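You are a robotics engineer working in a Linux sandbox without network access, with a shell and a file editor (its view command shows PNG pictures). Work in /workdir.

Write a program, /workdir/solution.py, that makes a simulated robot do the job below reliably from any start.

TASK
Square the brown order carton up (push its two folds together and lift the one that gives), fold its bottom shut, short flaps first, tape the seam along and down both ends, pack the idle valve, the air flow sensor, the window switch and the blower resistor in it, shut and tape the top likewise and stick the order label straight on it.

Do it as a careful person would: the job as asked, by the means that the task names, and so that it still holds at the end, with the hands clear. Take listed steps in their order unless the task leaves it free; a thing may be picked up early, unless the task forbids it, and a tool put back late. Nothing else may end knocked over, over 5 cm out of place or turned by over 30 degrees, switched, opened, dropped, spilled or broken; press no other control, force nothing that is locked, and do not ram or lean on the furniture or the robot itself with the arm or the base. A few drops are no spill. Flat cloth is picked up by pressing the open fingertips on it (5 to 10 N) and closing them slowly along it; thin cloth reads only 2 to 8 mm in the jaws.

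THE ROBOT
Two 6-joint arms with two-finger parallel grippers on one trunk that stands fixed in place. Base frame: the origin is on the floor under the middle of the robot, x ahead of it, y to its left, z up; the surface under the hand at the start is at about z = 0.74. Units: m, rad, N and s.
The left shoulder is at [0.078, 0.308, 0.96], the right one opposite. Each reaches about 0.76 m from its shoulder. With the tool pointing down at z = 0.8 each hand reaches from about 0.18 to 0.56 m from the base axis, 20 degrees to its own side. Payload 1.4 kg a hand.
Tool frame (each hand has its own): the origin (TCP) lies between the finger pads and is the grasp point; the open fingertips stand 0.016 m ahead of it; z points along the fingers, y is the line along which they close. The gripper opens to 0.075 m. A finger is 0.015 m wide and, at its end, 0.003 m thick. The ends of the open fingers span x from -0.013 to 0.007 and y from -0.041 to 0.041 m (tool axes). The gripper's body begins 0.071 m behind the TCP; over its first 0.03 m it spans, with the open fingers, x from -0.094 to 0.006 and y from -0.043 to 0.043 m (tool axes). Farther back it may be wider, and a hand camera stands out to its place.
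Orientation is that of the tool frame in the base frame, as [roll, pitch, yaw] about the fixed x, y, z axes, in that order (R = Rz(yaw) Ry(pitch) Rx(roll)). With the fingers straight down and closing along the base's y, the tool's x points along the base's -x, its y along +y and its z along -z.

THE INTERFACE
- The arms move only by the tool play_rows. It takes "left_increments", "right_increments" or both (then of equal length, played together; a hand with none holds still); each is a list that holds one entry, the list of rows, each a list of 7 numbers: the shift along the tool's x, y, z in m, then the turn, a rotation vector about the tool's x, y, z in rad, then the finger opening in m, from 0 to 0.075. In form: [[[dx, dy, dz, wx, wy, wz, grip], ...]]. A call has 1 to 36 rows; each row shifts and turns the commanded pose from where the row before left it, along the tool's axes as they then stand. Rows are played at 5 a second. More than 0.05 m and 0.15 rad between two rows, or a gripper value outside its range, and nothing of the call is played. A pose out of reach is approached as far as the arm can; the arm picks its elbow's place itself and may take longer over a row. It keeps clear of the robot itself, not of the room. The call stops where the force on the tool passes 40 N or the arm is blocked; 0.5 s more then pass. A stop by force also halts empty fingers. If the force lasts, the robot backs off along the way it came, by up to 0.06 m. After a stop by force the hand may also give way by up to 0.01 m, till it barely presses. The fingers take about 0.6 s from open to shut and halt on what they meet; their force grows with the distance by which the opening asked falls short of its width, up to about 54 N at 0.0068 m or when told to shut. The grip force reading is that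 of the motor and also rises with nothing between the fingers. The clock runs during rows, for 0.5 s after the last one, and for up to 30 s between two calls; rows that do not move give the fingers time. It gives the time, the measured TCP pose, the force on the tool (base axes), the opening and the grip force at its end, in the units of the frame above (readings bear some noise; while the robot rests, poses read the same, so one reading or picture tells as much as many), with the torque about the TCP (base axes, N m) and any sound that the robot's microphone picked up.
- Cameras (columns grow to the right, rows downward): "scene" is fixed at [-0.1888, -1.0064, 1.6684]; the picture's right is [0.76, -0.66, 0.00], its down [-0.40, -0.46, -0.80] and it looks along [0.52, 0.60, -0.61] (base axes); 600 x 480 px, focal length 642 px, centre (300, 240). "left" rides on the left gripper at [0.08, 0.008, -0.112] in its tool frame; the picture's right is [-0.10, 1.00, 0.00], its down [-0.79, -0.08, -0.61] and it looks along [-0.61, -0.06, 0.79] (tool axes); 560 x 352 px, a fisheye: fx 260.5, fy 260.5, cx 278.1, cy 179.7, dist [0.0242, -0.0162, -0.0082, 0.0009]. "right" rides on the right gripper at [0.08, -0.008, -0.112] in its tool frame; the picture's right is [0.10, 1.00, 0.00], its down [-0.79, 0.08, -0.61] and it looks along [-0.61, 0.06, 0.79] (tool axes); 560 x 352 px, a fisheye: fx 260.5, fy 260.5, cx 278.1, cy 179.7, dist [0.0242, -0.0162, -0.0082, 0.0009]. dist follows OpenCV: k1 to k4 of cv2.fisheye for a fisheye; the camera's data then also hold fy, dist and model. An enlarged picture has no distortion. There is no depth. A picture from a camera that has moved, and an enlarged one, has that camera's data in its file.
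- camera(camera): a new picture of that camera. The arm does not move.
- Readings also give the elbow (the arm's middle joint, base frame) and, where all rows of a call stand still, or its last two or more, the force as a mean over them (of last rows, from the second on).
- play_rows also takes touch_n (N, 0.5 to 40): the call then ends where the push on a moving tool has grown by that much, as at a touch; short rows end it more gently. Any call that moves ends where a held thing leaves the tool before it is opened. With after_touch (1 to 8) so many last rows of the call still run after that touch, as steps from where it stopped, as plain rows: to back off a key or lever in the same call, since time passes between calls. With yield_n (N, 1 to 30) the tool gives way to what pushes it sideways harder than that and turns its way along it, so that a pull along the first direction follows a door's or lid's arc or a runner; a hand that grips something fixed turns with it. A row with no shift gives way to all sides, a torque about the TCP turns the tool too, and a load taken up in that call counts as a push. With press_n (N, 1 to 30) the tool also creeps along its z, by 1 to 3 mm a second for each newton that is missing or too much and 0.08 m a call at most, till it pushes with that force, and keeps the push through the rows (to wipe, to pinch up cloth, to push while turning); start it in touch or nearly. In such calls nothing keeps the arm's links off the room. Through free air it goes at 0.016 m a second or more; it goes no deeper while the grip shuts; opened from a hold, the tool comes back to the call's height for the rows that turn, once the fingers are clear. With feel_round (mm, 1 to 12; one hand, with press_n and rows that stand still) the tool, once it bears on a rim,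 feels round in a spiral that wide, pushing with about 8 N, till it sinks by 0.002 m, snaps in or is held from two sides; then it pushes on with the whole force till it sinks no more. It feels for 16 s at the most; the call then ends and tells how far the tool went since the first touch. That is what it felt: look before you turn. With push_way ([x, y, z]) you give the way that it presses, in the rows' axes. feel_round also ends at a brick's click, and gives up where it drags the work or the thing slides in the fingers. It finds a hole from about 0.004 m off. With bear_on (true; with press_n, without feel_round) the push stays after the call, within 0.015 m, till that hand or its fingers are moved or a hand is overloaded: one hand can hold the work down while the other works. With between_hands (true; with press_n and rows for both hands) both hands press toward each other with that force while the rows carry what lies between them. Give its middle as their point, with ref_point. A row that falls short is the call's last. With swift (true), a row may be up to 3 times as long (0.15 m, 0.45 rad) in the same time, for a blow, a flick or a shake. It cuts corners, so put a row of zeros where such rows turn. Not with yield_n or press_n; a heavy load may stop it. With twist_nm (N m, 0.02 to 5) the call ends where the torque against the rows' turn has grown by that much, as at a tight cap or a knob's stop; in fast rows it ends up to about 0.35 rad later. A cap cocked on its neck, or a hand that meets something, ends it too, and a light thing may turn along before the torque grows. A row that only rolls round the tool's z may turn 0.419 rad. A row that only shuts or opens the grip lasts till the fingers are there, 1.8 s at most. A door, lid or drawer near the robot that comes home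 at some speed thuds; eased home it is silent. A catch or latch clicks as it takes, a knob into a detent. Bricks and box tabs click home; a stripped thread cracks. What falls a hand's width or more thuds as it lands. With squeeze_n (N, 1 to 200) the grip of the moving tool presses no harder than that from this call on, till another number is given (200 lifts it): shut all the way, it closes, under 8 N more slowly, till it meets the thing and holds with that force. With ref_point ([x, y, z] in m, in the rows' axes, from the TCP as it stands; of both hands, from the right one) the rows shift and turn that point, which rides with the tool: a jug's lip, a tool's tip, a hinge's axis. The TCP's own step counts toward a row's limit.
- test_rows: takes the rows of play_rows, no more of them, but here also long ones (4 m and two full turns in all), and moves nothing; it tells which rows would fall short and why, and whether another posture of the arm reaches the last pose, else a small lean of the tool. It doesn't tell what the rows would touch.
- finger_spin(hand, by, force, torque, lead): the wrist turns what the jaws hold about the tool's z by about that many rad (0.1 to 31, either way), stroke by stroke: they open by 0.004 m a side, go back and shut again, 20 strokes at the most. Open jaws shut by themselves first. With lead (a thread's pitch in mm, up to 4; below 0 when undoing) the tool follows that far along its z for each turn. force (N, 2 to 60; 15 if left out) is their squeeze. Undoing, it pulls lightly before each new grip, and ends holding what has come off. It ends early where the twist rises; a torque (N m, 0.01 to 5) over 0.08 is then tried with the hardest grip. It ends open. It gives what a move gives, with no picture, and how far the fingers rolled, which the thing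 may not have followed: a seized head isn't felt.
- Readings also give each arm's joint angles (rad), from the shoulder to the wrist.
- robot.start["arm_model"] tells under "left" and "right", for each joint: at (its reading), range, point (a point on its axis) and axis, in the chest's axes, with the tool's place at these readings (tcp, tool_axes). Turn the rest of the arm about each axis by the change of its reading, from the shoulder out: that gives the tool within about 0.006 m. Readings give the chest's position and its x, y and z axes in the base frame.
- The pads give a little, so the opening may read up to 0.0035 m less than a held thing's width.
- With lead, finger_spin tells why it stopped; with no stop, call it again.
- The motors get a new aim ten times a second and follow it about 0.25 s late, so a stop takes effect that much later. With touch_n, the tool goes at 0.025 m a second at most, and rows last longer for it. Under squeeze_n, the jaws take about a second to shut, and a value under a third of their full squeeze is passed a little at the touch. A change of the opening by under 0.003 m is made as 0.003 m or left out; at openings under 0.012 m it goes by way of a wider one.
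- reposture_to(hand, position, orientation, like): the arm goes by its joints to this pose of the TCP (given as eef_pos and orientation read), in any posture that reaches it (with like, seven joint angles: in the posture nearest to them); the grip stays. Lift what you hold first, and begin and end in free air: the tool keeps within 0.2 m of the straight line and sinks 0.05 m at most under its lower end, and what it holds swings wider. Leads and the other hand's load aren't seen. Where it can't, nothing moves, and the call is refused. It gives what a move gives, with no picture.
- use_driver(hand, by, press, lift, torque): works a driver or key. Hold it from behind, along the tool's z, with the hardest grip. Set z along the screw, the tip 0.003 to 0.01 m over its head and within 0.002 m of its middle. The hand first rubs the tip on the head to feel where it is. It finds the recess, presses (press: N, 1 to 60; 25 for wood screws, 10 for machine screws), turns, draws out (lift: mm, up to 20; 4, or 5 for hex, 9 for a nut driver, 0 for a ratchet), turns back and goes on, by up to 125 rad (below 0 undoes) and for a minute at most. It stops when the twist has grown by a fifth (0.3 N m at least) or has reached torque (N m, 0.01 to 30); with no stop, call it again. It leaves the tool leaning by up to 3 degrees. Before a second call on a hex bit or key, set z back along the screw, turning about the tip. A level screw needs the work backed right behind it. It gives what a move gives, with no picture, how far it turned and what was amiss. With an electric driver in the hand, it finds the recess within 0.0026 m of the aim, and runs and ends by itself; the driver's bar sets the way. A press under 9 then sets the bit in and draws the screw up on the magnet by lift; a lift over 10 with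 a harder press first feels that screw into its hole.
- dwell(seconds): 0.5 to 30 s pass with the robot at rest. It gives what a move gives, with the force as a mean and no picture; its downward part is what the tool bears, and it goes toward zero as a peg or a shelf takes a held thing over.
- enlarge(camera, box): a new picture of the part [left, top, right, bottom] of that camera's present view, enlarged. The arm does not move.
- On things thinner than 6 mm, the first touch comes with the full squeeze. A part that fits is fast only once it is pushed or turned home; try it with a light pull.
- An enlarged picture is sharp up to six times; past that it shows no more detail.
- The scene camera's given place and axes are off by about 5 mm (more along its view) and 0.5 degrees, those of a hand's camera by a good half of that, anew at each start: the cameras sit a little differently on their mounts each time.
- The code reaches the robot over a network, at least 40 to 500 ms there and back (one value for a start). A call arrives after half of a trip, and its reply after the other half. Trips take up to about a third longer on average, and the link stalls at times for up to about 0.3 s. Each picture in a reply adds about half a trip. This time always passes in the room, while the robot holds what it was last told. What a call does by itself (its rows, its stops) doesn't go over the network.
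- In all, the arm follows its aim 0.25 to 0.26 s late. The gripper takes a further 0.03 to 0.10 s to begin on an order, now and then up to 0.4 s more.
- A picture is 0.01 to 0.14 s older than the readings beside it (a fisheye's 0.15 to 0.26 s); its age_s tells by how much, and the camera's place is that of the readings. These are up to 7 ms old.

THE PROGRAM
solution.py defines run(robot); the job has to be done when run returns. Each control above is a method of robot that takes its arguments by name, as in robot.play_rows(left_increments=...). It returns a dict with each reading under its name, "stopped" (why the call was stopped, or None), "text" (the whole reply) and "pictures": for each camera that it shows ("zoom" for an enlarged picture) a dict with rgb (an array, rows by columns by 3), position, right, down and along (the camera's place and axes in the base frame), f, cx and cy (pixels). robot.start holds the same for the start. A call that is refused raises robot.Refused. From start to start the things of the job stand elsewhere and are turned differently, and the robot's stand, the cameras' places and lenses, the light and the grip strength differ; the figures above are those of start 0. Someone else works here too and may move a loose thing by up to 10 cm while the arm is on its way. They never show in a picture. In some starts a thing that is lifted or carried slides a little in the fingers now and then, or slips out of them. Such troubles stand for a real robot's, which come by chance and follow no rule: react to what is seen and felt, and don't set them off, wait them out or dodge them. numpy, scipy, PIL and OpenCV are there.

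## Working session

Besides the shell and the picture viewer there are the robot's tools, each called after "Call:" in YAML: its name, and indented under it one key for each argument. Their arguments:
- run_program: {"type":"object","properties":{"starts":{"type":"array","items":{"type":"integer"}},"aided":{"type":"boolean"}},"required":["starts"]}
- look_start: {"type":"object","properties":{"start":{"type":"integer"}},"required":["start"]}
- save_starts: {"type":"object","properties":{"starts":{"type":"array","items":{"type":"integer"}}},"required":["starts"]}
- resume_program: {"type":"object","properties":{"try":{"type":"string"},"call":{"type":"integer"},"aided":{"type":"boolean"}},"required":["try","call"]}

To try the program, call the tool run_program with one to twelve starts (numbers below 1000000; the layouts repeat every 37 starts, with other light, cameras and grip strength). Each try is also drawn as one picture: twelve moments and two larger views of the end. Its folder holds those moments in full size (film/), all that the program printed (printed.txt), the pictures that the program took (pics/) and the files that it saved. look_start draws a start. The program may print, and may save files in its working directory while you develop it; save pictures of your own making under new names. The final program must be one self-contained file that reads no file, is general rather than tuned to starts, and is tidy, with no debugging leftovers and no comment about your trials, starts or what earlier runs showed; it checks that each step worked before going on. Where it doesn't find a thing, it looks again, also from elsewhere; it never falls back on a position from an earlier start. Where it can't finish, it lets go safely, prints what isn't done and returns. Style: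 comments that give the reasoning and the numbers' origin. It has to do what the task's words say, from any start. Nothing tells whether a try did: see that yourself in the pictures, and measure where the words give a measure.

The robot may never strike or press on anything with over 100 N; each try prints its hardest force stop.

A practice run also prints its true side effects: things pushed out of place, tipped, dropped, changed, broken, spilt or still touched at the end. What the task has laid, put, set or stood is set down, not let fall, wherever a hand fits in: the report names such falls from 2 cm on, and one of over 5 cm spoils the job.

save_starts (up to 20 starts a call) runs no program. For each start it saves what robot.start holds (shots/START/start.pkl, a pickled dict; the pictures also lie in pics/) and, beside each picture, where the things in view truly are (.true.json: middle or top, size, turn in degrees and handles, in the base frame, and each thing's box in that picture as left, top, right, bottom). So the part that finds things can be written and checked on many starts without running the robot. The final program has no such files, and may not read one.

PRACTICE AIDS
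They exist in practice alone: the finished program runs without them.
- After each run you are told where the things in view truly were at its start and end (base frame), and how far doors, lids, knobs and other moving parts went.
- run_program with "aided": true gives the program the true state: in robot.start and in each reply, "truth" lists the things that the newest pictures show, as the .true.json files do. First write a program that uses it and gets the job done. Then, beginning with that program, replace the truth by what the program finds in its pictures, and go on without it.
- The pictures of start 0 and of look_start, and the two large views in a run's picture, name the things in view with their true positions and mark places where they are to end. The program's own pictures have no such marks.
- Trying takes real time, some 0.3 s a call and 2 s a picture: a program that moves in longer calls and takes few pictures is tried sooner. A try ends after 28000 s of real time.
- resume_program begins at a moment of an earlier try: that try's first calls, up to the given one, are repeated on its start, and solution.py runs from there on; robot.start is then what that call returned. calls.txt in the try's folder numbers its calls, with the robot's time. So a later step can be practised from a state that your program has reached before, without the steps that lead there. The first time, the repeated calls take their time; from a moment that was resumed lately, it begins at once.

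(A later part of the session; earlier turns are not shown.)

```bash
cd /workdir && cat dev/m_find.py dev/m_view.py dev/m_eyes.py
```

```text
# ------------------------------------------------------------------ finding the things

CELL = 0.004
GROUND = np.stack(np.meshgrid(np.arange(0.1, 1.1, CELL), np.arange(-1, 0.7, CELL), 0, indexing="ij"), -1)[:, :, 0]


def fused(views, stuff, height):
    """What the views say, from -1 to 1, about each cell of a level sheet. Near and steep views count most."""
    points, total, weight = GROUND + height * Z, 0, 1e-3
    for view in views:
        way = points - view.frame[:3, 3]
        evidence = view.sample(view.evidence(stuff), points) * (way[..., 2] / length(way) ** 2) ** 2
        total, weight = total + evidence, weight + np.abs(evidence)
    return total / weight


def blobs(mask, thinnest):
    """The cells of each connected patch, the largest first."""
    size = int(thinnest / CELL) | 1
    mask = cv2.morphologyEx(np.uint8(mask), cv2.MORPH_OPEN, cv2.getStructuringElement(cv2.MORPH_ELLIPSE, (size, size)))
    count, labels = cv2.connectedComponents(mask, connectivity=4)
    return sorted((GROUND[labels == k][:, :2] for k in range(1, count)), key=len, reverse=True)


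def rectangle(cells):
    """Middle, heading of the longer side, and both sides of the tightest rectangle."""
    middle, sides, angle = cv2.minAreaRect(np.float32(cells))
    return np.array([*middle, angle + 90 * (sides[0] < sides[1])]), np.sort(sides)[::-1]


def likest(found, sides, name):
    """The patch that is most like a rectangle with these sides."""
    misfits = [length(rectangle(cells)[1] / sides - 1) for cells in found]
    if min(misfits, default=1) > 0.45:
        raise Failed("the %s is not in sight" % name)
    return found[np.argmin(misfits)]


def within(outline, points):
    """How far points lie inside a convex outline that runs anticlockwise."""
    inward = unit(np.roll(outline, -1, 0) - outline) @ [[0, 1], [-1, 0]]
    return (points[..., :2] @ inward.T - dot(outline, inward)).min(-1)


class Finding(Seeing):

    outline = carton = None                   # the table's outline, and the carton once it is open
    taped, packed = False, 0                  # the bottom, and how many parts

    def look(self, side):
        view = super().look(side)
        if self.outline is not None:
            view.mark_table(self.outline, self.table)
        return view

    def find_all(self):
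        views = self.survey()
        self.find_table(views)
        self.find_flat(views, level=0.008)
        self.find_sheet(views)
        self.find_gun(views)
        self.find_label(views)
        self.gun_home = self.gun
        if not self.find_parts(views, 4) and not self.look_for_parts(4, self.parts + [self.label]):
            raise Failed("not all four parts are in sight")

    def expect(self, carton):
        self.carton, self.solids["carton"] = carton, carton.boxes()

    def view_carton(self, again):
        """Pictures from each hand that has the carton in sight; a free hand goes to look if none has it whole."""
        points = np.vstack(corners_of(self.solids["carton"]))
        shares = {side: self.share_seen(side, arm.aim[None], points)[0] for side, arm in self.arm.items()}
        views = []
        if again or max(shares.values()) < 0.8:
            side = RIGHT if again % 2 and not len(self.arm[RIGHT].load) else LEFT
            views.append(self.look_at(side, points, 0.38, again))
            del shares[side]
        return views + [self.look(side) for side in shares if shares[side] > 0.4]

    def fit_carton(self, patches, carton, shear):
        for spread in ((0.012, 0.012, 4, shear), (0.05, 0.05, 15, shear), (0.006, 0.006, 3, shear)):
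            change, match = fit(patches, lambda *move: corners_of(carton.moved(*move).boxes()), np.zeros(4), spread)
            carton = carton.moved(*change)
            if match > 0.95 and length(change[:2]) < 0.025:
                break
        return sum(patch.under(corners_of(carton.boxes())).sum() for patch in patches), match, carton

    def gapes(self, views, carton):
        """For a carton just turned over: 1 if its opening is as unevenly lit as an inside (by 0.3 and more), -1 if as evenly as a wall."""
        opening = at(carton.frame, grid(np.linspace(-0.1, 0.1, 20), np.linspace(-0.065, 0.065, 14), [-carton.height]))
        lights = [view.sample(np.where(view.hidden, np.nan, view.light), opening[None], np.nan) for view in views]
        spreads = [np.ptp(np.nanpercentile(light, (15, 85))) for light in lights if np.isfinite(light).sum() > 60]
        return np.clip((max(spreads, default=0.2) - 0.2) / 0.1, -1, 1) * (carton.frame[2, 2] < -0.5)

    def find_carton(self, rivals=(), shear=2.5, **folded):
        """Put right where the carton stands and, till it is taped, how far it is out of square. Rivals are other ways it may be.
        Gives how well its tape is seen, from -1 to 1."""
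        self.carton.folded.update(folded)
        self.solids["carton"] = [box for carton in (self.carton, *rivals) for box in carton.boxes()]
        for again in range(3):
            views = self.view_carton(again)
            for view in views:
                view.hide_boxes(self.boxes("carton", "sheet", "trunk"), nearer=length(self.carton.middle - view.frame[:3, 3]) + 0.08)
            patches = patches_of(views, "card", self.carton.middle, 0.25)
            fits = [self.fit_carton(patches, carton, 0 if self.taped else shear) for carton in (self.carton, *rivals)]
            # Its outline is much the same whichever side it lies on, but its tape and its opening tell.
            strips = [Patch(view, "tape", self.carton.middle, 0.25) for view in views if min(self.carton.folded.values()) == 90]
            tapes = [np.concatenate([[0], *(strip.under(carton.tape(strip.frame[:3, 3])) for strip in strips)]) for _, _, carton in fits]
            scores = np.array([area * (1 + 0.06 * self.gapes(views, carton)) + tape.sum() for (area, _, carton), tape in zip(fits, tapes)])
            best = scores.argmax() if scores.max() > scores[0] + 0.012 * abs(fits[0][0]) else 0
            _, match, carton = fits[best]
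            seen(self, views, carton, match); (rivals or strips) and print('  rivals', [(round(f[0]), round(t.sum()), round(agreement(t), 2)) for f, t in zip(fits, tapes)])
            if match > 0.88 - 0.04 * again:
                self.expect(carton)
                return agreement(tapes[best])
        raise Failed("the carton does not stand as it should")

    def find_table(self, views):
        blue = [cells for cells in blobs(fused(views, "thing", self.table) < -0.6, 0.03) if len(cells) * CELL ** 2 > 0.02]
        if not blue:
            raise Failed("the table is not in sight")
        self.outline = cv2.approxPolyDP(cv2.convexHull(np.float32(np.vstack(blue))), 0.008, True)[:, 0]
        self.on_table = within(self.outline, GROUND) > 0.004
        for view in views:
            view.mark_table(self.outline, self.table)

    def find_flat(self, views, level=0.0):
        """The flat carton, and from it the table's height where the views allow that."""
        cells = likest(blobs((fused(views, "card", self.table + 0.01) > 0.3) & self.on_table, 0.1), (0.41, 0.27), "flat carton")
        guess = np.r_[rectangle(cells)[0], self.table]
        # The dark slots between the flaps lie 0.035 from the middle, away from the fold that gives.
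        slots = grid(np.arange(-0.045, -0.025, 0.001), (-0.11, -0.09, -0.07, 0.07, 0.09, 0.11), [0.012]).reshape(-1, 6, 3)
        contrast = np.array([[np.ptp(view.sample(np.where(view.hidden, np.nan, view.light), at(standing(*guess), slots * (way, 1, 1)), np.nan), 0)
                              for view in views] for way in (1, -1)])
        guess[2] += 180 * (np.nanmedian(contrast[1]) > np.nanmedian(contrast[0]))
        found, _ = fit(patches_of(views, "card", guess[[0, 1, 3]], 0.27, 8),
                       lambda *place: corners_of(flat_boxes(standing(*place) @ pose(-SHORT / 2 * X))), guess, (0.006, 0.006, 1.5, level))
        self.table, self.flat = found[3], standing(*found) @ pose(-SHORT / 2 * X)
        self.solids["carton"] = flat_boxes(self.flat)

    def find_sheet(self, views):
        white = blobs((fused(views, "paper", self.table + 0.01) > 0.5) & self.on_table, 0.02)
        if not white:
            raise Failed("the instruction sheet is not in sight")
        # Its foot is the longest edge that faces the robot.
        hull = cv2.approxPolyDP(cv2.convexHull(np.float32(white[0])), 0.015, True)[:, 0]
        edges = np.roll(hull, -1, 0) - hull
        k = edges[:, 1].argmin()
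        foot = standing(*(hull[k] + edges[k] / 2), heading(edges[k]) + 90, self.table)
        found, _ = fit(patches_of(views, "paper", at(foot, (0.07, 0, 0.13)), 0.3),
                       lambda *place: corners_of(sheet_boxes(foot @ standing(*place, 0))[:1]), np.zeros(3), (0.01, 0.02, 2))
        self.solids["sheet"] = sheet_boxes(foot @ standing(*found, 0))

    def find_gun(self, views):
        height = self.table + GUN_HALF
        brown = self.solids["sheet"][:1] + self.solids["carton"]
        clear = np.min([box.distance(GROUND + self.table * Z) for box in brown], 0) > 0.012
        for view in views:
            view.hide_boxes(brown)
        cells = likest(blobs(cv2.dilate(np.uint8((fused(views, "gun", height) > 0.3) & self.on_table & clear), np.ones((3, 3))), 0.012),
                       (0.28, 0.13), "tape gun")
        # The roll is its thickest part, and what is red beside that is the handle.
        roll = cells[(cdist(cells[::3], cells[::3]) < ROLL_RADIUS).sum(1).argmax() * 3]
        red = roll - GROUND[fused(views, "red", height) > 0.3][:, :2]
        yaw = heading(red[np.abs(length(red) - 0.14) < 0.055].sum(0)) - 11
        guess = np.r_[roll - (rot(Z, yaw) @ ROLL)[:2], yaw]
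        found, match = fit(patches_of(views, "gun", (*guess[:2], height), 0.19),
                           lambda *place: [at(standing(*place, height), solid) for solid in GUN_SHAPE], guess, (0.012, 0.012, 6))
        self.gun = standing(*found, height)
        self.solids["gun"] = gun_boxes(self.gun)
        seen_gun(self, views, match)
        return match > 0.5

    def find_label(self, views):
        height = self.table + FEEDER_HEIGHT
        guess = rectangle(likest(blobs((fused(views, "paper", height) > 0) & self.on_table, 0.04), LABEL[:2], "label"))[0]
        found, _ = fit(patches_of(views, "paper", (*guess[:2], height), 0.1),
                       lambda *place: [Box(standing(*place, height), -LABEL / 2, LABEL / 2).corners()], guess, (0.004, 0.004, 3))
        # The feeder hands the label out towards the worker.
        self.label = standing(*found[:2], wrap(found[2], 180), height)
        self.solids["feeder"] = feeder_boxes(self.label)

    def expect_parts(self, parts):
        self.parts, self.solids["parts"] = list(parts), [*map(part_box, parts)]

    def find_parts(self, views, count):
        """Whatever else lies on the table and has a part's size. Tells whether there are that many."""
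        height, found = self.table + PART[2] / 2, []
        known = self.boxes("trunk", "parts")
        for view in views:
            view.hide_boxes(known + [Box(self.label, -LABEL / 2, LABEL / 2)])
        clear = np.min([box.distance(GROUND + height * Z) for box in known], 0) > 0.008
        for cells in blobs((fused(views, "part", height) > 0.4) & self.on_table & clear, 0.012):
            sides = rectangle(cells)[1]
            if 0.0006 < len(cells) * CELL ** 2 < 0.009 and (sides > (0.04, 0.016)).all() and min(length(cells[0] - FOOT[side][:2]) for side in SIDES) < 0.85:
                # Two parts that nearly touch make one patch.
                shares = cv2.kmeans(np.float32(cells), 1 + int(sides[0] > 0.105), None, (cv2.TERM_CRITERIA_MAX_ITER, 20, 0), 3,
                                    cv2.KMEANS_PP_CENTERS)[1][:, 0]
                for own in (cells[shares == k] for k in set(shares)):
                    found.append(self.fit_part(views, standing(*own.mean(0), heading(np.linalg.eigh(np.cov(own.T))[1][:, 1]), self.table)))
        seen_parts(self, views, found)
        self.expect_parts([part for part, match in sorted(found, key=lambda fitted: -fitted[1])[:count] if match > 0.2])
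        return len(self.parts) == count

    def look_for_parts(self, count, near):
        """Round the places where parts were last known to be."""
        points = at_each(np.array(near), 0.07 * Box.SIGNS[::2] * (1, 1, 0)).reshape(-1, 3) * (1, 1, 0) + self.table * Z
        views = []
        for again in range(6):
            views.append(self.look_at(SIDES[again % 3 == 2], points, 0.4, again, self.boxes("trunk", "parts", "sheet", "gun")))
            if self.find_parts(views, count):
                return True
        return False

    def fit_part(self, views, guess, turned=12):
        found, match = fit(patches_of(views, "part", at(guess, PART[2] / 2 * Z), 0.075),
                           lambda x, y, yaw, *size: [part_box(guess @ standing(x, y, yaw, 0), size).corners()],
                           np.r_[0, 0, 0, PART - 0.01 * Y], (0.004, 0.004, turned, 0.002, 0.005, 0.002))
        return guess @ standing(*found[:3], 0), match

# ------------------------------------------------------------------ pictures
# Things are told apart by their warmth, the logarithm of red over blue, which shade hardly
# changes. Counted from the blue table's, it is 0.35 for grey, 0.73 for card and over 1.1 for the gun.

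class View:
    """One picture. Its frame has x to the right, y down and z along the view."""

    ANGLES = np.linspace(0, 1.3, 400)

    def __init__(self, name, picture):
        self.name, self.rgb = name, np.ascontiguousarray(picture["rgb"])
        self.frame = pose(picture["position"], frame_zx(picture["along"], picture["right"]))
        self.focal = np.array([picture["f"], picture["fy"]])
        self.centre = np.array([picture["cx"], picture["cy"]])
        self.radii = self.ANGLES * np.polyval([*picture["dist"][::-1], 1], self.ANGLES ** 2)
        self.all_rays = np.float32(self.rays(np.indices(self.rgb.shape[:2])[::-1].transpose(1, 2, 0)))
        self.hidden = self.all_rays[..., 2] < 0.5         # the fisheye's picture ends 60 degrees off its axis
        self.read_colours()

    def read_colours(self):
        logs = np.log(cv2.GaussianBlur(np.float32(self.rgb), (0, 0), 0.6) + 10)
        warmth, light = logs[..., 0] - logs[..., 2], logs.mean(-1)
        blue = (warmth < -0.27) & ~self.hidden
        # The cameras balance their colours as they go; where no table is in sight its usual values serve.
        table = (np.median(warmth[blue]), np.median(light[blue])) if blue.sum() > 3000 else (-0.4, 4.85)
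        self.warmth, self.light = warmth - table[0], light - table[1]
        self.off_table = np.zeros_like(blue)
        self.green = logs[..., 1] - (logs[..., 0] + logs[..., 2]) / 2

    def evidence(self, stuff):
        """For each pixel, from 1 if it surely shows that stuff to -1 if surely not."""
        if stuff == "card":
            sure = np.minimum((self.warmth - 0.53) / 0.1, np.maximum(1.2 - self.warmth, 0) / 0.1)
        elif stuff == "gun":
            sure = np.minimum((self.warmth - 0.53) / 0.1, np.where(self.off_table, (self.warmth - 0.93) / 0.15, 1).clip(0))
        elif stuff == "tape":
            sure = (self.warmth - 0.88) / 0.1
        elif stuff == "red":
            sure = np.minimum((self.warmth - 0.8) / 0.1, (-self.green - 0.12) / 0.08)
        elif stuff == "paper":
            sure = np.minimum((self.light - 0.2) / 0.1, (0.2 - np.abs(self.warmth - 0.36)) / 0.06)
            sure = cv2.morphologyEx(sure, cv2.MORPH_CLOSE, np.ones((7, 7)))       # over the print
        else:                                             # anything but the table
            black = np.minimum((-self.light - 0.75) / 0.2, (self.warmth - 0.09) / 0.06)
            sure = np.maximum.reduce([(self.warmth - 0.17) / 0.08, (self.green - 0.12) / 0.05, black])
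        if stuff == "part":                               # none of the four is brown, but for the yellow numbers on them
            sure = np.minimum(sure, cv2.morphologyEx((0.58 - self.warmth) / 0.08, cv2.MORPH_CLOSE, np.ones((21, 21))))
        if stuff in ("card", "gun"):
            # Blur takes about a pixel off these outlines.
            sure = cv2.dilate(sure, cv2.getStructuringElement(cv2.MORPH_CROSS, (3, 3)))
        return np.float32(np.clip(sure, -1, np.where(self.off_table, 0.25, 1))) * ~self.hidden

    def mark_table(self, outline, height):
        """The floor is as brown as the card, so what is not seen against the table proves little."""
        corners = (np.c_[outline, np.full(len(outline), height)] - self.frame[:3, 3]) @ self.frame[:3, :3]
        self.off_table = (self.all_rays @ np.float32(cross(corners, np.roll(corners, -1, 0)).T) > 0).any(-1)

    def project(self, points):
        local = (np.asarray(points) - self.frame[:3, 3]) @ self.frame[:3, :3]
        radius = np.interp(np.arctan2(length(local[..., :2]), local[..., 2]), self.ANGLES, self.radii)
        return unit(local[..., :2]) * radius[..., None] * self.focal + self.centre

    def rays(self, pixels):
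        """In the camera's own axes."""
        flat = (np.asarray(pixels) - self.centre) / self.focal
        angle = np.interp(length(flat), self.radii, self.ANGLES)[..., None]
        return np.concatenate([unit(flat) * np.sin(angle), np.cos(angle)], -1)

    def sample(self, image, points, beyond=0):
        """An image of this picture's size, read where a sheet of points appears."""
        return cv2.remap(np.float32(image), np.float32(self.project(points)), None, cv2.INTER_LINEAR, borderValue=beyond)

    def hide(self, centres, radii):
        """Mark what these balls cover; those that hold the camera itself cover nothing."""
        local = (centres - self.frame[:3, 3]) @ self.frame[:3, :3]
        ahead = length(local) > radii + 0.05
        cones = np.arcsin((radii[ahead] + 0.004) / length(local[ahead]))
        self.hidden |= (self.all_rays @ np.float32(unit(local[ahead]).T) > np.float32(np.cos(cones))).any(-1)

    def hide_boxes(self, boxes, margin=0.006, nearer=np.inf):
        for box in boxes:
            self.hidden |= box.entry(self.frame[:3, 3], self.all_rays @ self.frame[:3, :3].T, margin) < nearer


class Patch:
    """A view's evidence round a point, as a camera without distortion would show it."""

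    def __init__(self, view, stuff, point, radius):
        way = point - view.frame[:3, 3]
        self.frame = pose(view.frame[:3, 3], frame_zx(way, view.frame[:3, 0]))
        self.half = int(np.clip(radius / 0.0012, 70, 180))
        self.focal = self.half / np.tan(np.arcsin(min(radius / length(way), 0.82)))
        rows, columns = (np.indices((2 * self.half, 2 * self.half)) - self.half) / self.focal
        rays = np.dstack([columns, rows, np.ones_like(rows)])
        # Each pixel counts as much as it covers of the real picture, but no more than from 0.4 m away.
        self.evidence = view.sample(view.evidence(stuff), at(self.frame, rays))
        self.evidence *= (view.focal[0] / self.focal * min(length(way) / 0.4, 1)) ** 2 / length(rays) ** 3

    def under(self, solids):
        """The evidence within the outline of some convex solids, each given by its corners."""
        mask = np.zeros(self.evidence.shape, np.uint8)
        for corners in solids:
            local = (corners - self.frame[:3, 3]) @ self.frame[:3, :3]
            pixels = local[:, :2] / np.maximum(local[:, 2:], 0.01) * self.focal + self.half
            cv2.fillConvexPoly(mask, cv2.convexHull(np.int32(16 * pixels)), 1, shift=4)
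        return self.evidence[mask.view(bool)]


def agreement(evidence):
    return evidence.sum() / (np.abs(evidence).sum() + 30)


def fit(patches, model, guess, spread, rounds=20):
    """The numbers for which a model's outline holds the most evidence, found by ever narrower trials.
    Also gives the mean evidence within that outline: near 1 if the thing is really there."""
    random, count = np.random.default_rng(0), 12 + 4 * len(guess)
    middle, shape = np.zeros(len(guess)), np.eye(len(guess))

    def evidence(steps):
        solids = model(*(guess + steps * spread))
        return np.concatenate([patch.under(solids) for patch in patches])

    for _ in range(rounds):
        trials = random.multivariate_normal(middle, shape, count)
        best = trials[np.argsort([10 * steps @ steps - evidence(steps).sum() for steps in trials])[:count // 4]]
        shape = 0.55 * shape + 0.45 * (best - middle).T @ (best - middle) / len(best)
        middle = best.mean(0)
    return guess + middle * spread, agreement(evidence(middle))


def patches_of(views, stuff, point, radius, most=5):
    """Of the views that show the most of that stuff there."""
    patches = [Patch(view, stuff, np.asarray(point), radius) for view in views]
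    return sorted(patches, key=lambda patch: -patch.under([point + radius * Box.SIGNS / 3]).clip(0).sum())[:most]


def corners_of(boxes):
    return [box.corners() for box in boxes]

# ------------------------------------------------------------------ looking round
# The readings are off by a degree or two in every joint, anew at each start. Both hands
# first take pictures from these postures (degrees; left, right). They stay 0.12 m over the table
# and short of the sheet's stand, see all of the table twice, and tell the joints' errors apart.

TOUR = np.radians([[[-35, 5, 80, 60, -40, -105], [-55, -5, 95, 75, 30, -10]],
                   [[-65, 30, 60, 65, 20, -35], [-55, -5, 140, 10, 45, 10]],
                   [[-30, -5, 90, 70, 0, -5], [-20, -40, 120, 60, 20, 40]],
                   [[-75, 0, 145, 35, 75, 60], [-30, -45, 130, 30, -5, -20]],
                   [[-25, -10, 75, 70, -10, -80], [25, -5, 110, 75, -30, -25]],
                   [[10, -25, 105, 50, -40, -5], [55, 0, 70, 75, -10, -10]],
                   [[30, -15, 140, 30, -35, -50], [50, 20, 55, 75, -25, 60]]])


def matched_rays(views):
    """For each two views, the rays to the features that both show."""
    sift, found, pairs = cv2.SIFT_create(1500, contrastThreshold=0.02), [], {}
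    for view in views:
        points, looks = sift.detectAndCompute(cv2.cvtColor(view.rgb, cv2.COLOR_RGB2GRAY), np.uint8(~view.hidden))
        if len(points) < 2:
            raise Failed("a hand's camera shows nothing")
        found.append((view.rays([point.pt for point in points]), np.sqrt(looks / looks.sum(1, keepdims=True))))
    for i, j in zip(*np.triu_indices(len(views), 1)):
        alike = found[i][1] @ found[j][1].T
        best, (second, first) = alike.argmax(1), np.partition(alike, -2, 1)[:, -2:].T
        sure = (1 - first < 0.6 * (1 - second)) & (alike.argmax(0)[best] == np.arange(len(best)))
        if sure.sum() >= 15:
            pairs[i, j] = found[i][0][sure], found[j][0][best[sure]]
    return pairs


def calibrate(views):
    """The joint offsets and camera mounts with which matched rays meet; the views' frames are put right too.
    Gives six offsets and the mount's shift and turn for each arm."""
    pairs, count = matched_rays(views), len(views)
    # The spread of each unknown, as the robot's description has it; each single posture may be off by 0.06 degrees.
    spread = np.r_[np.tile([0.02, 0.008, 0.008, 0.06, 0.04, 0.06] + [0.002, 0.002, 0.006] + [0.005] * 3, 2), [0.001] * 6 * count]
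    mounts = [inv(forward(view.name, view.joints)) @ view.frame for view in views]
    errors = np.zeros(len(spread))
    for tolerance in (0.05, 0.02, 0.008, 0.004, 0.002, 0.002, 0.002):
        effects = np.zeros((count, 6, len(errors)))       # of each unknown on each camera's place and turn
        for k, view in enumerate(views):
            arm, own = 12 * SIDES.index(view.name) + np.arange(12), 24 + 6 * k + np.arange(6)
            tool, points, axes = skeleton(view.name, view.joints + errors[arm[:6]] + errors[own])
            view.frame = tool @ mounts[k] @ pose(errors[arm[6:9]], turn_by(errors[arm[9:]]))
            effects[k][:, arm[:6]] = effects[k][:, own] = np.c_[cross(axes, view.frame[:3, 3] - points), axes].T
            effects[k][:3, arm[6:9]] = effects[k][3:, arm[9:]] = view.frame[:3, :3]
        curvature, slope = np.diag(spread ** -2), errors / spread ** 2
        for (i, j), (a, b) in pairs.items():
            a, b = a @ views[i].frame[:3, :3].T, b @ views[j].frame[:3, :3].T
            base = views[i].frame[:3, 3] - views[j].frame[:3, 3]
            scale = np.hypot(length(cross(a, base)), length(cross(b, base)))
            miss = cross(a, b) @ base / scale
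            shift = cross(a, b) - np.outer(cross(a, b) @ unit(base), unit(base))
            rows = np.c_[shift, cross(a, cross(b, base)), -shift, cross(b, cross(base, a))] / scale[:, None]
            weighed = rows.T / (1 + (miss / tolerance) ** 2) ** 2 / 0.002 ** 2
            effect = np.vstack(effects[[i, j]])
            curvature += effect.T @ (weighed @ rows) @ effect
            slope += effect.T @ (weighed @ miss)
        errors -= np.linalg.solve(curvature, slope)
    return errors[:24].reshape(2, 12)


class Seeing(Planner):

    def look(self, side):
        arm = self.arm[side]
        if self.moving:                       # the arm follows late, and a picture is up to 0.26 s old
            self.wait(0.5)
        view = View(side, self.call("camera", camera=side)["pictures"][side])
        view.joints, view.frame = arm.joints, arm.tool @ inv(arm.reading) @ view.frame @ arm.mount
        for body in self.arm.values():
            centres, radii = body_balls(body.side, body.joints, body.gap, body.load)
            view.hide(centres, radii)
        return view

    def survey(self):
        """Pictures of the whole table, which also calibrate the arms."""
        views = []
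        for arm in self.arm.values():
            arm.grip = 0
        for postures in TOUR:
            rows = 3 + int(max(np.abs((q - self.arm[side].q) * SWEEP).max() for side, q in zip(SIDES, postures)) / 0.03)
            self.play({side: [*np.linspace(self.arm[side].q, q, rows), q, q] for side, q in zip(SIDES, postures)})
            views += [self.look(side) for side in SIDES]
        for arm, errors in zip(self.arm.values(), calibrate(views)):
            arm.offset, arm.mount = errors[:6], pose(errors[6:9], turn_by(errors[9:]))
            arm.q = arm.q + arm.offset
        self.eye = {view.name: (inv(self.arm[view.name].tool) @ view.frame, view, ~view.hidden) for view in views[-2:]}
        return views

    def share_seen(self, side, tools, points, past=()):
        """How many of these points the hand's camera shows, past the fingers and some boxes, for each tool pose."""
        mount, view, clear = self.eye[side]
        cameras = tools @ mount
        ways = points - cameras[:, None, :3, 3]
        shown = view.sample(clear, at(view.frame, ways @ cameras[:, :3, :3]))
        for box in past:
            shown *= box.entry(cameras[:, None, :3, 3], ways) > 1
        return shown.mean(1)

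    def look_at(self, side, points, distance, again=0, past=()):
        """Move the hand no more than it takes to see the points from above, and look. Each time again it goes elsewhere."""
        arm, middle = self.arm[side], points.mean(0)
        random = np.random.default_rng(again)
        q = np.clip(arm.q + random.normal(0, 0.7, (6000, 6)) * random.uniform(size=(6000, 1)), LOW + 0.1, HIGH - 0.1)
        tools = forward(side, q)
        way = middle - (tools @ self.eye[side][0])[:, :3, 3]
        travel = np.abs((q - arm.q) * SWEEP).max(1)
        costs = (2 * np.abs(travel - 0.2 * (again > 0)) - 3 * self.share_seen(side, tools, points, past) + 1.5 * unit(way)[:, 2]
                 + 2 * np.log(length(way) / distance) ** 2 + 10 * (q[:, 2] < 0.6))
        good = np.argsort(costs)[:500]
        cramped = self.gaps(side, q[good], self.boxes())[1].min(1) < 0.035
        self.go(side, tools[good[cramped.argmin()]], 0)
        return self.look(side)
```

```bash
cd /workdir && cat dev/m_carry.py dev/m_job.py dev/dbg.py dev/x_run.py dev/x_fold.py
```

```text
# ------------------------------------------------------------------ carrying and turning the carton

class Carrying(Folding):

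    def places(self, yaws):
        """Frames in which the carton would stand on the table, and the room round each."""
        frames = all_standing(np.arange(0.3, 0.63, 0.02), np.arange(-0.5, 0.2, 0.025), yaws, self.table + self.carton.height)
        room = self.room_round(frames, hull(self.carton.height))
        return frames[room > 0.02], room[room > 0.02]

    def carried(self, place):
        """The carton's frames on its way to a place, in sixths, its lowest corner 0.025 over the table."""
        middle, points = pose(-WALL / 2 * Z), hull(self.carton.height).corners()
        frames = [between(self.carton.frame @ middle, place @ middle, t) @ inv(middle) for t in np.linspace(0, 1, 7)]
        return np.array([pose((self.table + 0.025 - at(frame, points)[:, 2].min()) * Z) @ frame for frame in frames] + [place])

    def pinches(self):
        """The best holds on the middle of a long flap, where a lift does not shear the carton. Of a lying carton
        it is the upper one; the jaws may meet it up to 45 degrees too steep, for they tip the carton up anyway."""
        carton, found = self.carton, []
        lying = carton.frame[2, 2] < 0.5
        holds = grid((-0.025, 0, 0.025), range(-70, 71, 10), (1, -1))
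        for side, edge, sixths in product(SIDES, SIDES, range(4 if lying else 1)):
            if carton.crease(edge)[2, 3] > self.table + 0.05:
                meets, grips = (astride(holds, carton, edge, 0, lean, FLAP - BITE) for lean in (-15 * sixths, 0))
                boxes = self.boxes("carton") + carton.boxes(**{edge: 180})
                costs = np.maximum(*(self.strain(side, pose(back * carton.frame[:3, 2]) @ meets, boxes, opening=0.045, alone=True)[1]
                                     for back in (0, 0.04)))
                costs += 10 * np.abs(holds[:, 0]) + (holds[:, 1] / 100) ** 2 + 0.1 * sixths ** 2
                found += [(costs[k], side, sixths, meets[k], inv(carton.frame) @ grips[k]) for k in np.argsort(costs)[:20]]
        return [pinch for pinch in found if pinch[0] < min(pinch[0] for pinch in found) + 2]

    def plan_carry(self, goal):
        """The hold and the way that bring the carton nearest to the goal."""
        carton, yaw = self.carton, heading(self.carton.frame[:3, 0])
        goal = goal @ pose(R=rot(Z, 180 * (goal[:3, 0] @ carton.frame[:3, 0] < 0)))
        places = np.concatenate([[goal], self.places(yaw + np.arange(-60, 61, 20))[0]])
        shortfall, plans = remoteness(places, goal), []
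        shortfall = 8 * shortfall + (shortfall > 0.005)
        for cost, side, sixths, meet, grip in self.pinches():
            room = inverse(side, pose(0.05 * Z) @ places @ grip)[1]
            for k in np.argsort(shortfall + over(0.2 - room, 0.12)).take([0, 1, 5, 25, 125], mode="clip"):
                frames = self.carried(places[k])[sixths:]
                worst = self.strain(side, frames @ grip, self.boxes("carton"), opening=0, alone=True)[1].max()
                cramped = over(0.025 - self.room_round(frames[1:], hull(carton.height), 1).min(), 0.015)
                plans.append((cost + worst + cramped + shortfall[k], side, meet, grip, frames))
        return min(plans, key=lambda plan: plan[0])

    def carry_towards(self, goal):
        """Take the carton by a long flap, stand it up if it lies, and carry it as near to the goal as one hold allows."""
        carton = self.carton
        cost, side, meet, grip, frames = self.plan_carry(goal)
        arm, askew = self.arm[side], apart(meet, carton.frame @ grip)[1]
        note(self, side, [meet, frames[-1] @ grip], [cost, 1000 + np.degrees(askew), 1000 + remoteness(frames[-1], goal)])
        self.make_room(side)
        self.go(side, pose(0.04 * carton.frame[:3, 2]) @ meet, 0.045)
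        self.settle(side, within=0.003)
        self.line({side: meet}, pace=0.012)
        # Jaws that meet the flap askew bend it up as they shut, so they rise meanwhile.
        gap = 2 * CARD + BITE * np.tan(askew)
        self.set_grip(side, gap, 2, squeeze_n=30)
        self.line({side: pose((FLAP - BITE) * np.sin(askew) * Z) @ meet}, pace=0.005, grip={side: (gap, 0)})
        self.grasp(side, (CARD / 4, 3 * CARD), 30)
        trace(self, side, 'pinch %.4f' % arm.gap)
        arm.weight = CARTON_WEIGHT
        try:
            self.line({side: list(frames[:-1] @ grip)}, pace=0.018)
            trace(self, side, 'over %.4f' % arm.gap)
            self.line({side: frames[-1] @ grip}, pace=0.008)
        finally:
            carton.frame = arm.tool @ inv(grip)
        arm.empty()
        self.set_grip(side, 0.04)
        self.line({side: pose(0.045 * Z) @ arm.aim})
        self.expect(Carton(frames[-1] @ pose(R=rot(Z, 180 * (frames[-1][:3, 0] @ goal[:3, 0] < 0))), carton.height, carton.shear, carton.folded))

    def move_towards(self, goal):
        if self.packed or self.carton.folded[RIGHT]:              # too heavy to hang by a flap, or without a standing one
            return self.shove_carton(goal)
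        try:
            self.carry_towards(goal)
            self.find_carton(shear=5)
        except Missed:
            self.find_fallen(2)

    def find_fallen(self, count):
        """It lies on one of that many sides."""
        self.carton, *rivals = self.carton.resting(self.table)[:count]
        self.expect(self.carton)
        self.let_go()
        self.find_carton(rivals, shear=5)

    def plan_turn(self, frame, pivot, goal):
        """Where the fingertips go on the short walls, the moves that they make together, and the cost."""
        start, end, axis = at(frame, pivot), at(goal, pivot), frame[:3, 0]
        reach = np.hypot(SHORT / 2 + CARD + abs(pivot[1]), self.carton.height + pivot[2])
        moves = [pose(), pose((*end[:2], self.table + reach + 0.015) - start), pose(end - start)]
        tips, costs = {}, []
        for side in SIDES:
            outward = axis * np.sign(axis[1] * FOOT[side][1])
            spot = start + (LONG / 2 + CARD) * outward
            R = attitudes(side, spot, range(-30, 81, 10), range(-70, 71, 10))
            R = R[rise(R, outward) > 8]
            # The carton swings round, so the hand keeps behind the whole plane of its wall.
            balls = hand_balls(0)[6:]
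            R = R[(((balls[:, :3] - TIP) @ np.swapaxes(R, 1, 2)) @ outward - balls[:, 3]).min(1) > 0.008]
            off = pose(0.025 * outward)
            tips[side], cost = self.easiest(side, poking(spot, R, outward), moves + [off, moves[-1] @ off], self.boxes("carton"),
                                            over(25 - rise(R, outward), 25), opening=0, alone=True)
            costs.append(cost)
        return tips, moves, max(costs)

    def quarter_turn(self, pivot, goal):
        """Two fingertips take the carton by its short walls, off its balance, and lift: it swings round under them."""
        carton, axis = self.carton, self.carton.frame[:3, 0]
        tips, moves, cost = self.plan_turn(carton.frame, pivot, goal)
        outward = {side: axis * np.sign(axis[1] * FOOT[side][1]) for side in SIDES}
        note(self, RIGHT, [tips[RIGHT]], [cost])
        self.go_both({side: pose(0.025 * outward[side]) @ tips[side] for side in SIDES})
        self.settle(*SIDES)
        self.line(tips, pace=0.005)
        self.stay(SIDES, 4, push={side: -5 * outward[side] for side in SIDES})
        for arm in self.arm.values():
            arm.weight, arm.weight_at = CARTON_WEIGHT / 2, TIP
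        self.line({side: moves[1] @ tips[side] for side in SIDES}, pace=0.006, rest=5)
        trace(self, LEFT, 'up'); trace(self, RIGHT, 'up'); TRACE and box_true(self)
        self.line({side: moves[2] @ tips[side] for side in SIDES}, pace=0.006)
        for arm in self.arm.values():
            arm.weight = 0
        self.stay(SIDES, 4, push=dict.fromkeys(SIDES, 0 * Z))
        self.line({side: pose(0.025 * outward[side]) @ moves[2] @ tips[side] for side in SIDES}, pace=0.012)
        self.expect(Carton(goal, carton.height, carton.shear, carton.folded))

    def onto_side(self, frame):
        """The pivot, level with the balance of the carton, that lays it on a long wall in its place, and how it then lies."""
        height = self.carton.height
        return (0, -0.06, -0.064), frame @ pose((0, height / 2, SHORT / 2 + CARD - height), rot(X, -90))

    def turning_cost(self, frame):
        return self.plan_turn(frame, *self.onto_side(frame))[2] + over(0.06 - self.room_round(frame[None], hull(self.carton.height))[0], 0.04)

    def turn_upright(self):
        """The taped bottom makes the carton stiff enough to be held between two fingertips. First it is shoved
        round until its ends face the two hands."""
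        for attempt in range(12):
            frame, height = self.carton.frame, self.carton.height
            if frame[2, 2] < -0.5:
                return self.expect(Carton(frame @ pose(-WALL * Z, rot(X, 180)), WALL + CARD / 2))
            if frame[2, 2] > 0.5:
                places, room = self.places(range(-95, -69, 5))
                places = places[np.argsort(over(0.08 - room, 0.04) + 8 * remoteness(places, frame))[:60:5]]
                goal = self.better_place(frame, places, self.turning_cost, 0.2 * 1.5 ** attempt)
                if goal is not None:
                    self.shove_carton(goal)
                    continue
                save(self, 'shoved')
                self.quarter_turn(*self.onto_side(frame))
            else:
                way = np.sign(frame[2, 1])
                self.quarter_turn((0, 0, 0.012 - WALL), frame @ pose((0, -way * (SHORT + CARD) / 2, -height / 2), rot(X, 90 * way)))
            self.find_carton(self.carton.resting(self.table)[1:])
        raise Failed("the carton cannot be turned over")

# ------------------------------------------------------------------ the job

class Job(Labelling):

    def steps(self):
        return [("finding the things", self.find_all), ("making room", self.clear_gun), ("squaring the carton up", self.square_up),
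                ("standing it up", self.stand_up), ("folding the bottom", self.fold_flaps), ("taping the bottom", self.tape_seam), ("turning it over", self.turn_upright),
                ("packing the parts", self.pack), ("folding the top", self.fold_flaps), ("taping the top", self.tape_seam),
                ("putting the tape gun back", self.return_gun), ("laying the label on", self.stick_label),
                ("pressing the label down", self.smooth_label)]

    def persist(self, step):
        """After a mishap: let go, look at the carton, and go on with the step from how things then stand."""
        for _ in range(3):
            try:
                return step()
            except Missed as trouble:
                print('MISSED', trouble)
                self.let_go()
                if self.carton:
                    self.find_carton()
        step()


def run(robot):
    job = Job(robot)
    steps = job.steps()
    try:
        while steps:
            job.persist(steps[0][1])
            del steps[0]
    except (Failed, robot.Refused) as trouble:
        print("Stopped, because %s. Not done: %s." % (trouble, ", ".join(name for name, _ in steps)))
    job.let_go()
import pickle, time
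np.set_printoptions(precision=4, suppress=True, linewidth=200)
TRUTH = {}
Arm.force=property(lambda self:np.array(self.readings[self.side + "_ft_force"]))
_call0 = Arms.call
NCALL = [0]
def _take(r):
    for t in r.get('truth', []): TRUTH[t['name'].replace('brown order carton ', '')] = t
def _call(self, control, **a):
    r = _call0(self, control, **a); NCALL[0] += 1
    _take(r)
    if control in ('play_rows', 'dwell'):
        for l in r['text'].split('\n'):
            if l.strip() and not l.startswith(('clock', 'left_', 'right_', 'chest', 'left joints', 'right joints', 'truth', 'stops so far')): print('   >> [%d]' % NCALL[0], l[:200])
    return r
Arms.call = _call
_init0 = Arms.__init__
def _init(self, robot):
    _take(robot.start)
    if 'left_eef_pos' not in robot.start: robot.start.update(robot.dwell(seconds=.5)); NCALL[0] += 1
    _init0(self, robot)
Arms.__init__ = _init
def rep(g, h, tag=''):
    a = g.arm[h]; m = a.tool; c = a.aim
    print(tag, h, 'err', ((at(m, a.push_at) - at(c, a.push_at)) @ (g.carton.frame[:3,:3] if hasattr(g,'carton') else np.eye(3)) * 1000).round(), 'F', a.force, 'gap', a.gap)
def cam(g, c): return g.call('camera', camera=c)['pictures'][c]
def fproj(p, P):
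    d = np.asarray(P) - p['position']; x, y, z = d @ p['right'], d @ p['down'], d @ p['along']
    if p.get('model') != 'fisheye': return np.stack([x / z * p['f'] + p['cx'], y / z * p['f'] + p['cy']], -1)
    r = np.hypot(x, y) + 1e-12; t = np.arctan2(r, z); k = p['dist']
    t = t * (1 + k[0] * t**2 + k[1] * t**4 + k[2] * t**6 + k[3] * t**8)
    return np.stack([x / r * t * p['f'] + p['cx'], y / r * t * p['fy'] + p['cy']], -1)
_SC = []
def zoomat(g, P, w=150):
    if not _SC: _SC.append(cam(g, 'scene'))
    c = np.clip(fproj(_SC[0], P), [w / 2, w * .4], [600 - w / 2, 480 - w * .4])
    return g.call('enlarge', camera='scene', box=[int(b) for b in (c[0] - w / 2, c[1] - w * .4, c[0] + w / 2, c[1] + w * .4)])['pictures']['zoom']
def hzoom(g, h, P, w=200):
    c = np.clip(fproj(cam(g, h), P), [w / 2, w * .4], [560 - w / 2, 352 - w * .4])
    return g.call('enlarge', camera=h, box=[int(b) for b in (c[0] - w / 2, c[1] - w * .4, c[0] + w / 2, c[1] + w * .4)])['pictures']['zoom']
def angles(g, c='scene'):
    TRUTH.clear(); cam(g, c)
    short = lambda k: ''.join(w[0] for w in k.split())
    t = TRUTH.get('inside', {})
    print('   t=%.1f' % g.readings['clock'], ' '.join('%s=%.0f' % (short(k), t['now']) for k, t in sorted(TRUTH.items(), key=lambda x: x[0].split()[::-1]) if 'now' in t and abs(t['now'])>2.5 and 'wall' not in k), t.get('top'), t.get('yaw'))
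class _P(pickle.Pickler):
    def persistent_id(self, o):
        if isinstance(o, type) and o.__module__ == Arms.__module__: return o.__name__
class _U(pickle.Unpickler):
    def persistent_load(self, n): return globals()[n]
def save(g, name='state', **extra):
    import os
    if os.path.exists(name + '.pkl'): name += '_%d' % NCALL[0]
    _P(open(name + '.pkl', 'wb')).dump(({k: v for k, v in g.__dict__.items() if k not in ('robot', 'patches')}, extra, NCALL[0])); print('SAVED', name, 'after call', NCALL[0], 't=%.0f' % g.readings['clock'])
def load(g, run, name='state'):
    d, extra, n = _U(open('/workdir/runs/%s/%s.pkl' % (run, name), 'rb')).load()
    if hasattr(g, 'readings') and not globals().get('DRY'): d.pop('readings')
    g.__dict__.update(d); NCALL[0] += n
    for a in g.arm.values(): a.readings = g.readings
    return extra
def box_true(g,guess=None):
    """box frame from the truth of whatever is in view: origin mid walls, x along, z bottom->top"""
    TRUTH.clear()
    for c in ('scene','left','right'): cam(g,c)
    short = lambda k: ''.join(w[0] for w in k.split())
    print('   t=%.1f' % g.readings['clock'], ' '.join('%s=%.0f' % (short(k), t['now']) for k, t in sorted(TRUTH.items(), key=lambda x: x[0].split()[::-1]) if 'now' in t and abs(t['now'])>2.5 and k not in ('back wall','right wall')),end='')
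    return box_of(TRUTH)
def box_of(TRUTH,show=1):
    M={'left wall':None}
    A=[];B=[]
    for w,(x,y,h) in {'front':(0,.085,.0505),'back':(0,-.085,.0505),'left':(-.12,0,.0465),'right':(.12,0,.0465)}.items():
        if w+' wall' in TRUTH: A.append([x,y,0]);B.append(TRUTH[w+' wall']['centre'])
        for e,s in (('bottom',-1),('top',1)):
            k='%s %s flap'%(w,e)
            if k in TRUTH: A.append([x,y,s*h]);B.append(TRUTH[k]['pivot'])
    A=np.array(A,float);B=np.array(B)
    if len(A)<3: return None
    R=Rotation.align_vectors(B-B.mean(0),A-A.mean(0))[0].as_matrix();T=pose(B.mean(0)-R@A.mean(0),R)
    show and print('  box',T[:3,3].round(3),'yaw %.1f'%heading(T[:3,0]),'z',T[:3,2].round(2))
    return T
def dumpviews(views,name):
    pickle.dump([{k:v for k,v in w.__dict__.items() if k in ('name','rgb','frame','focal','centre','radii','hidden','joints')} for w in views],open(name+'.pkl','wb'))
def loadviews(f):
    out=[]
    for d in pickle.load(open(f,'rb')):
        v=object.__new__(View); v.__dict__.update(d); v.all_rays=np.float32(v.rays(np.indices(v.rgb.shape[:2])[::-1].transpose(1,2,0))); v.read_colours(); out.append(v)
    return out
def overlay(v,solids,k=2,col=(0,255,0),o=None):
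    if o is None: o=cv2.resize(v.rgb[...,::-1],None,fx=k,fy=k,interpolation=cv2.INTER_CUBIC)
    for c in solids:
        c=c.corners() if hasattr(c,'half') else c
        E=[(i,i|j) for i in range(8) for j in (1,2,4) if not i&j] if len(c)==8 else [(i,(i+2)%len(c)) for i in range(len(c))]
        for i,j in E: cv2.polylines(o,[np.int32(((v.project(np.linspace(c[i],c[j],12))+.5)*k-.5)*16)],False,col,1,cv2.LINE_AA,4)
    return o
def crop(o,v,P,w,k=2):
    c=v.project(P)*k; return cv2.getRectSubPix(o,(w,w),(float(c[0]),float(c[1])))
import builtins,traceback
if not DRY:
    _LOG=open('log.txt','w')
    def print(*a,**k): k.pop('file',0); builtins.print(*a,file=_LOG,flush=True,**k)
def run(robot):
    global TRACE
    TRACE=not DRY
    g=Job(robot); steps=g.steps(); k=FIRST
    if RESUME and not DRY: load(g,*RESUME); FIX(g)
    try:
        for k in range(0 if DRY else FIRST,LAST):
            print('== %d %s [%d] t=%.0f'%(k,steps[k][0],NCALL[0],g.readings['clock']))
            g.persist(steps[k][1]); save(g,'s%d'%(k+1) if k else 'found')
        builtins.print('DONE',LAST)
    except (Failed,robot.Refused) as e:
        if DRY: raise
        print(traceback.format_exc()); builtins.print('FAILED step',k,e)
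    except Exception:
        print(traceback.format_exc()); raise
    g.let_go(); DRY or box_true(g)
RESUME=None; FIRST=0; LAST=13; LIMIT=9000; FIX=lambda g:None
import sys
DRY='dry' in sys.argv[0]
def say(*a,**k): print(*a,file=sys.stderr if DRY else sys.stdout,**k)
def show(side,way,w,tag=''):
    say(tag,[tuple(int(v) for v in np.degrees([np.pi-q[1:4].sum(),q[4],q[5]]).round()) for q in inverse(side,np.array(way))[0]])
def why(g,side,way,boxes,opening=None):
    out=[]
    for k,T in enumerate(way):
        q,room=inverse(side,T); c,r=body_balls(side,q,g.arm[side].grip if opening is None else opening,g.arm[side].load)
        bx=boxes[k] if isinstance(boxes[0],list) else boxes
        D=np.array([b.distance(c)-r for b in bx]+[g.gaps(side,q,[],opening)[1]])[:,2:]; i,j=np.unravel_index(D.argmin(),D.shape)
        out.append('room %.2f box%d ball%d %.0f'%(room,i,j+2,1000*D.min()))
    say(' | '.join(out))
def note(g,side,way,costs): show(side,way,0,sys._getframe(1).f_code.co_name+' '+side+str(np.round(costs,2)))
TRACE=True
def trace(g,side,tag,short=0):
    if TRACE:
        a=g.arm[side]; print('  ',side[0],tag,'err',((at(a.tool,a.push_at)-at(a.aim,a.push_at))*1000).round(),a.force.round(),end=''); None if short else angles(g) if TRACE>1 else print()
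def truth_line():
    short = lambda k: ''.join(w[0] for w in k.split())
    return ' '.join('%s=%.0f' % (short(k), t['now']) for k, t in sorted(TRUTH.items(), key=lambda x: x[0].split()[::-1]) if 'now' in t and abs(t['now'])>2.5 and k not in ('back wall','right wall') and not ('bottom' in k and abs(t['now']-90)<1.5))
def seen(g,views,c,match):
    B=box_of(TRUTH,0)
    print('  seen [%d] t=%.0f match %.3f'%(NCALL[0],g.readings['clock'],match),c.middle.round(3),'yaw %.1f shear %.1f'%(heading(c.frame[:3,0]),c.shear),'moved',((c.middle-g.carton.middle)*1000).round()[:2],'| true',truth_line(),*([] if B is None else [((c.middle-B[:3,3])*1000).round(),wrap(heading(c.frame[:3,0])-heading(B[:3,0]),180).round(1)])); TRUTH.clear()
    cv2.imwrite('seen%04d.jpg'%NCALL[0],np.hstack([overlay(v,c.boxes(),1) for v in views]))
def seen_gun(g,views,match):
    t=TRUTH.get('red tape gun'); print('  gun match %.2f'%match,g.gun[:3,3].round(3),*([((g.gun[:3,3]-t['centre'])*1000).round(),round(wrap(heading(g.gun[:3,0])-t['yaw']),1)] if t else []))
    if len(views)<5: cv2.imwrite('seen%04d.jpg'%NCALL[0],np.hstack([overlay(v,[at(g.gun,s) for s in GUN_SHAPE],1) for v in views]))
def gun_error(g):
    if DRY or not g.carton: return
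    a=g.arm[RIGHT]; G=a.tool@inv(g.gun_hold); TRUTH.clear(); TRACE>1 and cam(g,'scene'); t=TRUTH.get('red tape gun'); C=g.carton.frame
    print('  [%d] gap %.4f roller'%(NCALL[0],a.gap),(at(inv(C)@G,ROLLER)*1000).round(),'F',(a.force@C[:3,:3]).round(),'gun-true',((G[:3,3]-t['centre'])*1000).round() if t else None,truth_line(),end=''); box_of(TRUTH) is None and print()
    TRACE>1 and zoomat(g,at(G,ROLLER),150)

NAMES=('idle valve','air flow sensor','window switch','blower resistor')
def seen_parts(g,views,found):
    print('  parts [%d]'%NCALL[0],' | '.join('%.3f %.3f y%d m%.2f'%(*p[:2,3],wrap(heading(p[:3,0]),180),m) for p,m in found))
    if len(views)<5: cv2.imwrite('part%04d.jpg'%NCALL[0],np.hstack([overlay(v,[part_box(p,PART) for p,m in found],1) for v in views]))
def parts_true(g):
    if DRY: return
    print('   true',' | '.join('%s %s y%d t%d'%(n[0],(at(inv(g.carton.frame),TRUTH[n]['centre'])*1000).round(),wrap(TRUTH[n]['yaw']-heading(g.carton.frame[:3,0]),180),TRUTH[n].get('tilt',0)) for n in NAMES if n in TRUTH))
def label_true(g,side):
    if DRY or TRACE<2: return
    a=g.arm[side]; TRUTH.clear(); cam(g,'scene'); t=TRUTH.get('order label',{}); f=TRUTH.get('label feeder',{})
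    print('  [%d] gap %.4f tip'%(NCALL[0],a.gap),a.tip.round(3),'err',((a.tip-at(a.aim,TIP))*1000).round(),'F',a.force.round(),'label',t.get('centre'),t.get('yaw'),'tilt',t.get('tilt'),t.get('foot_top_z'),t.get('size'),'feeder',f.get('centre'))
    zoomat(g,t.get('centre',a.tip),110)
```

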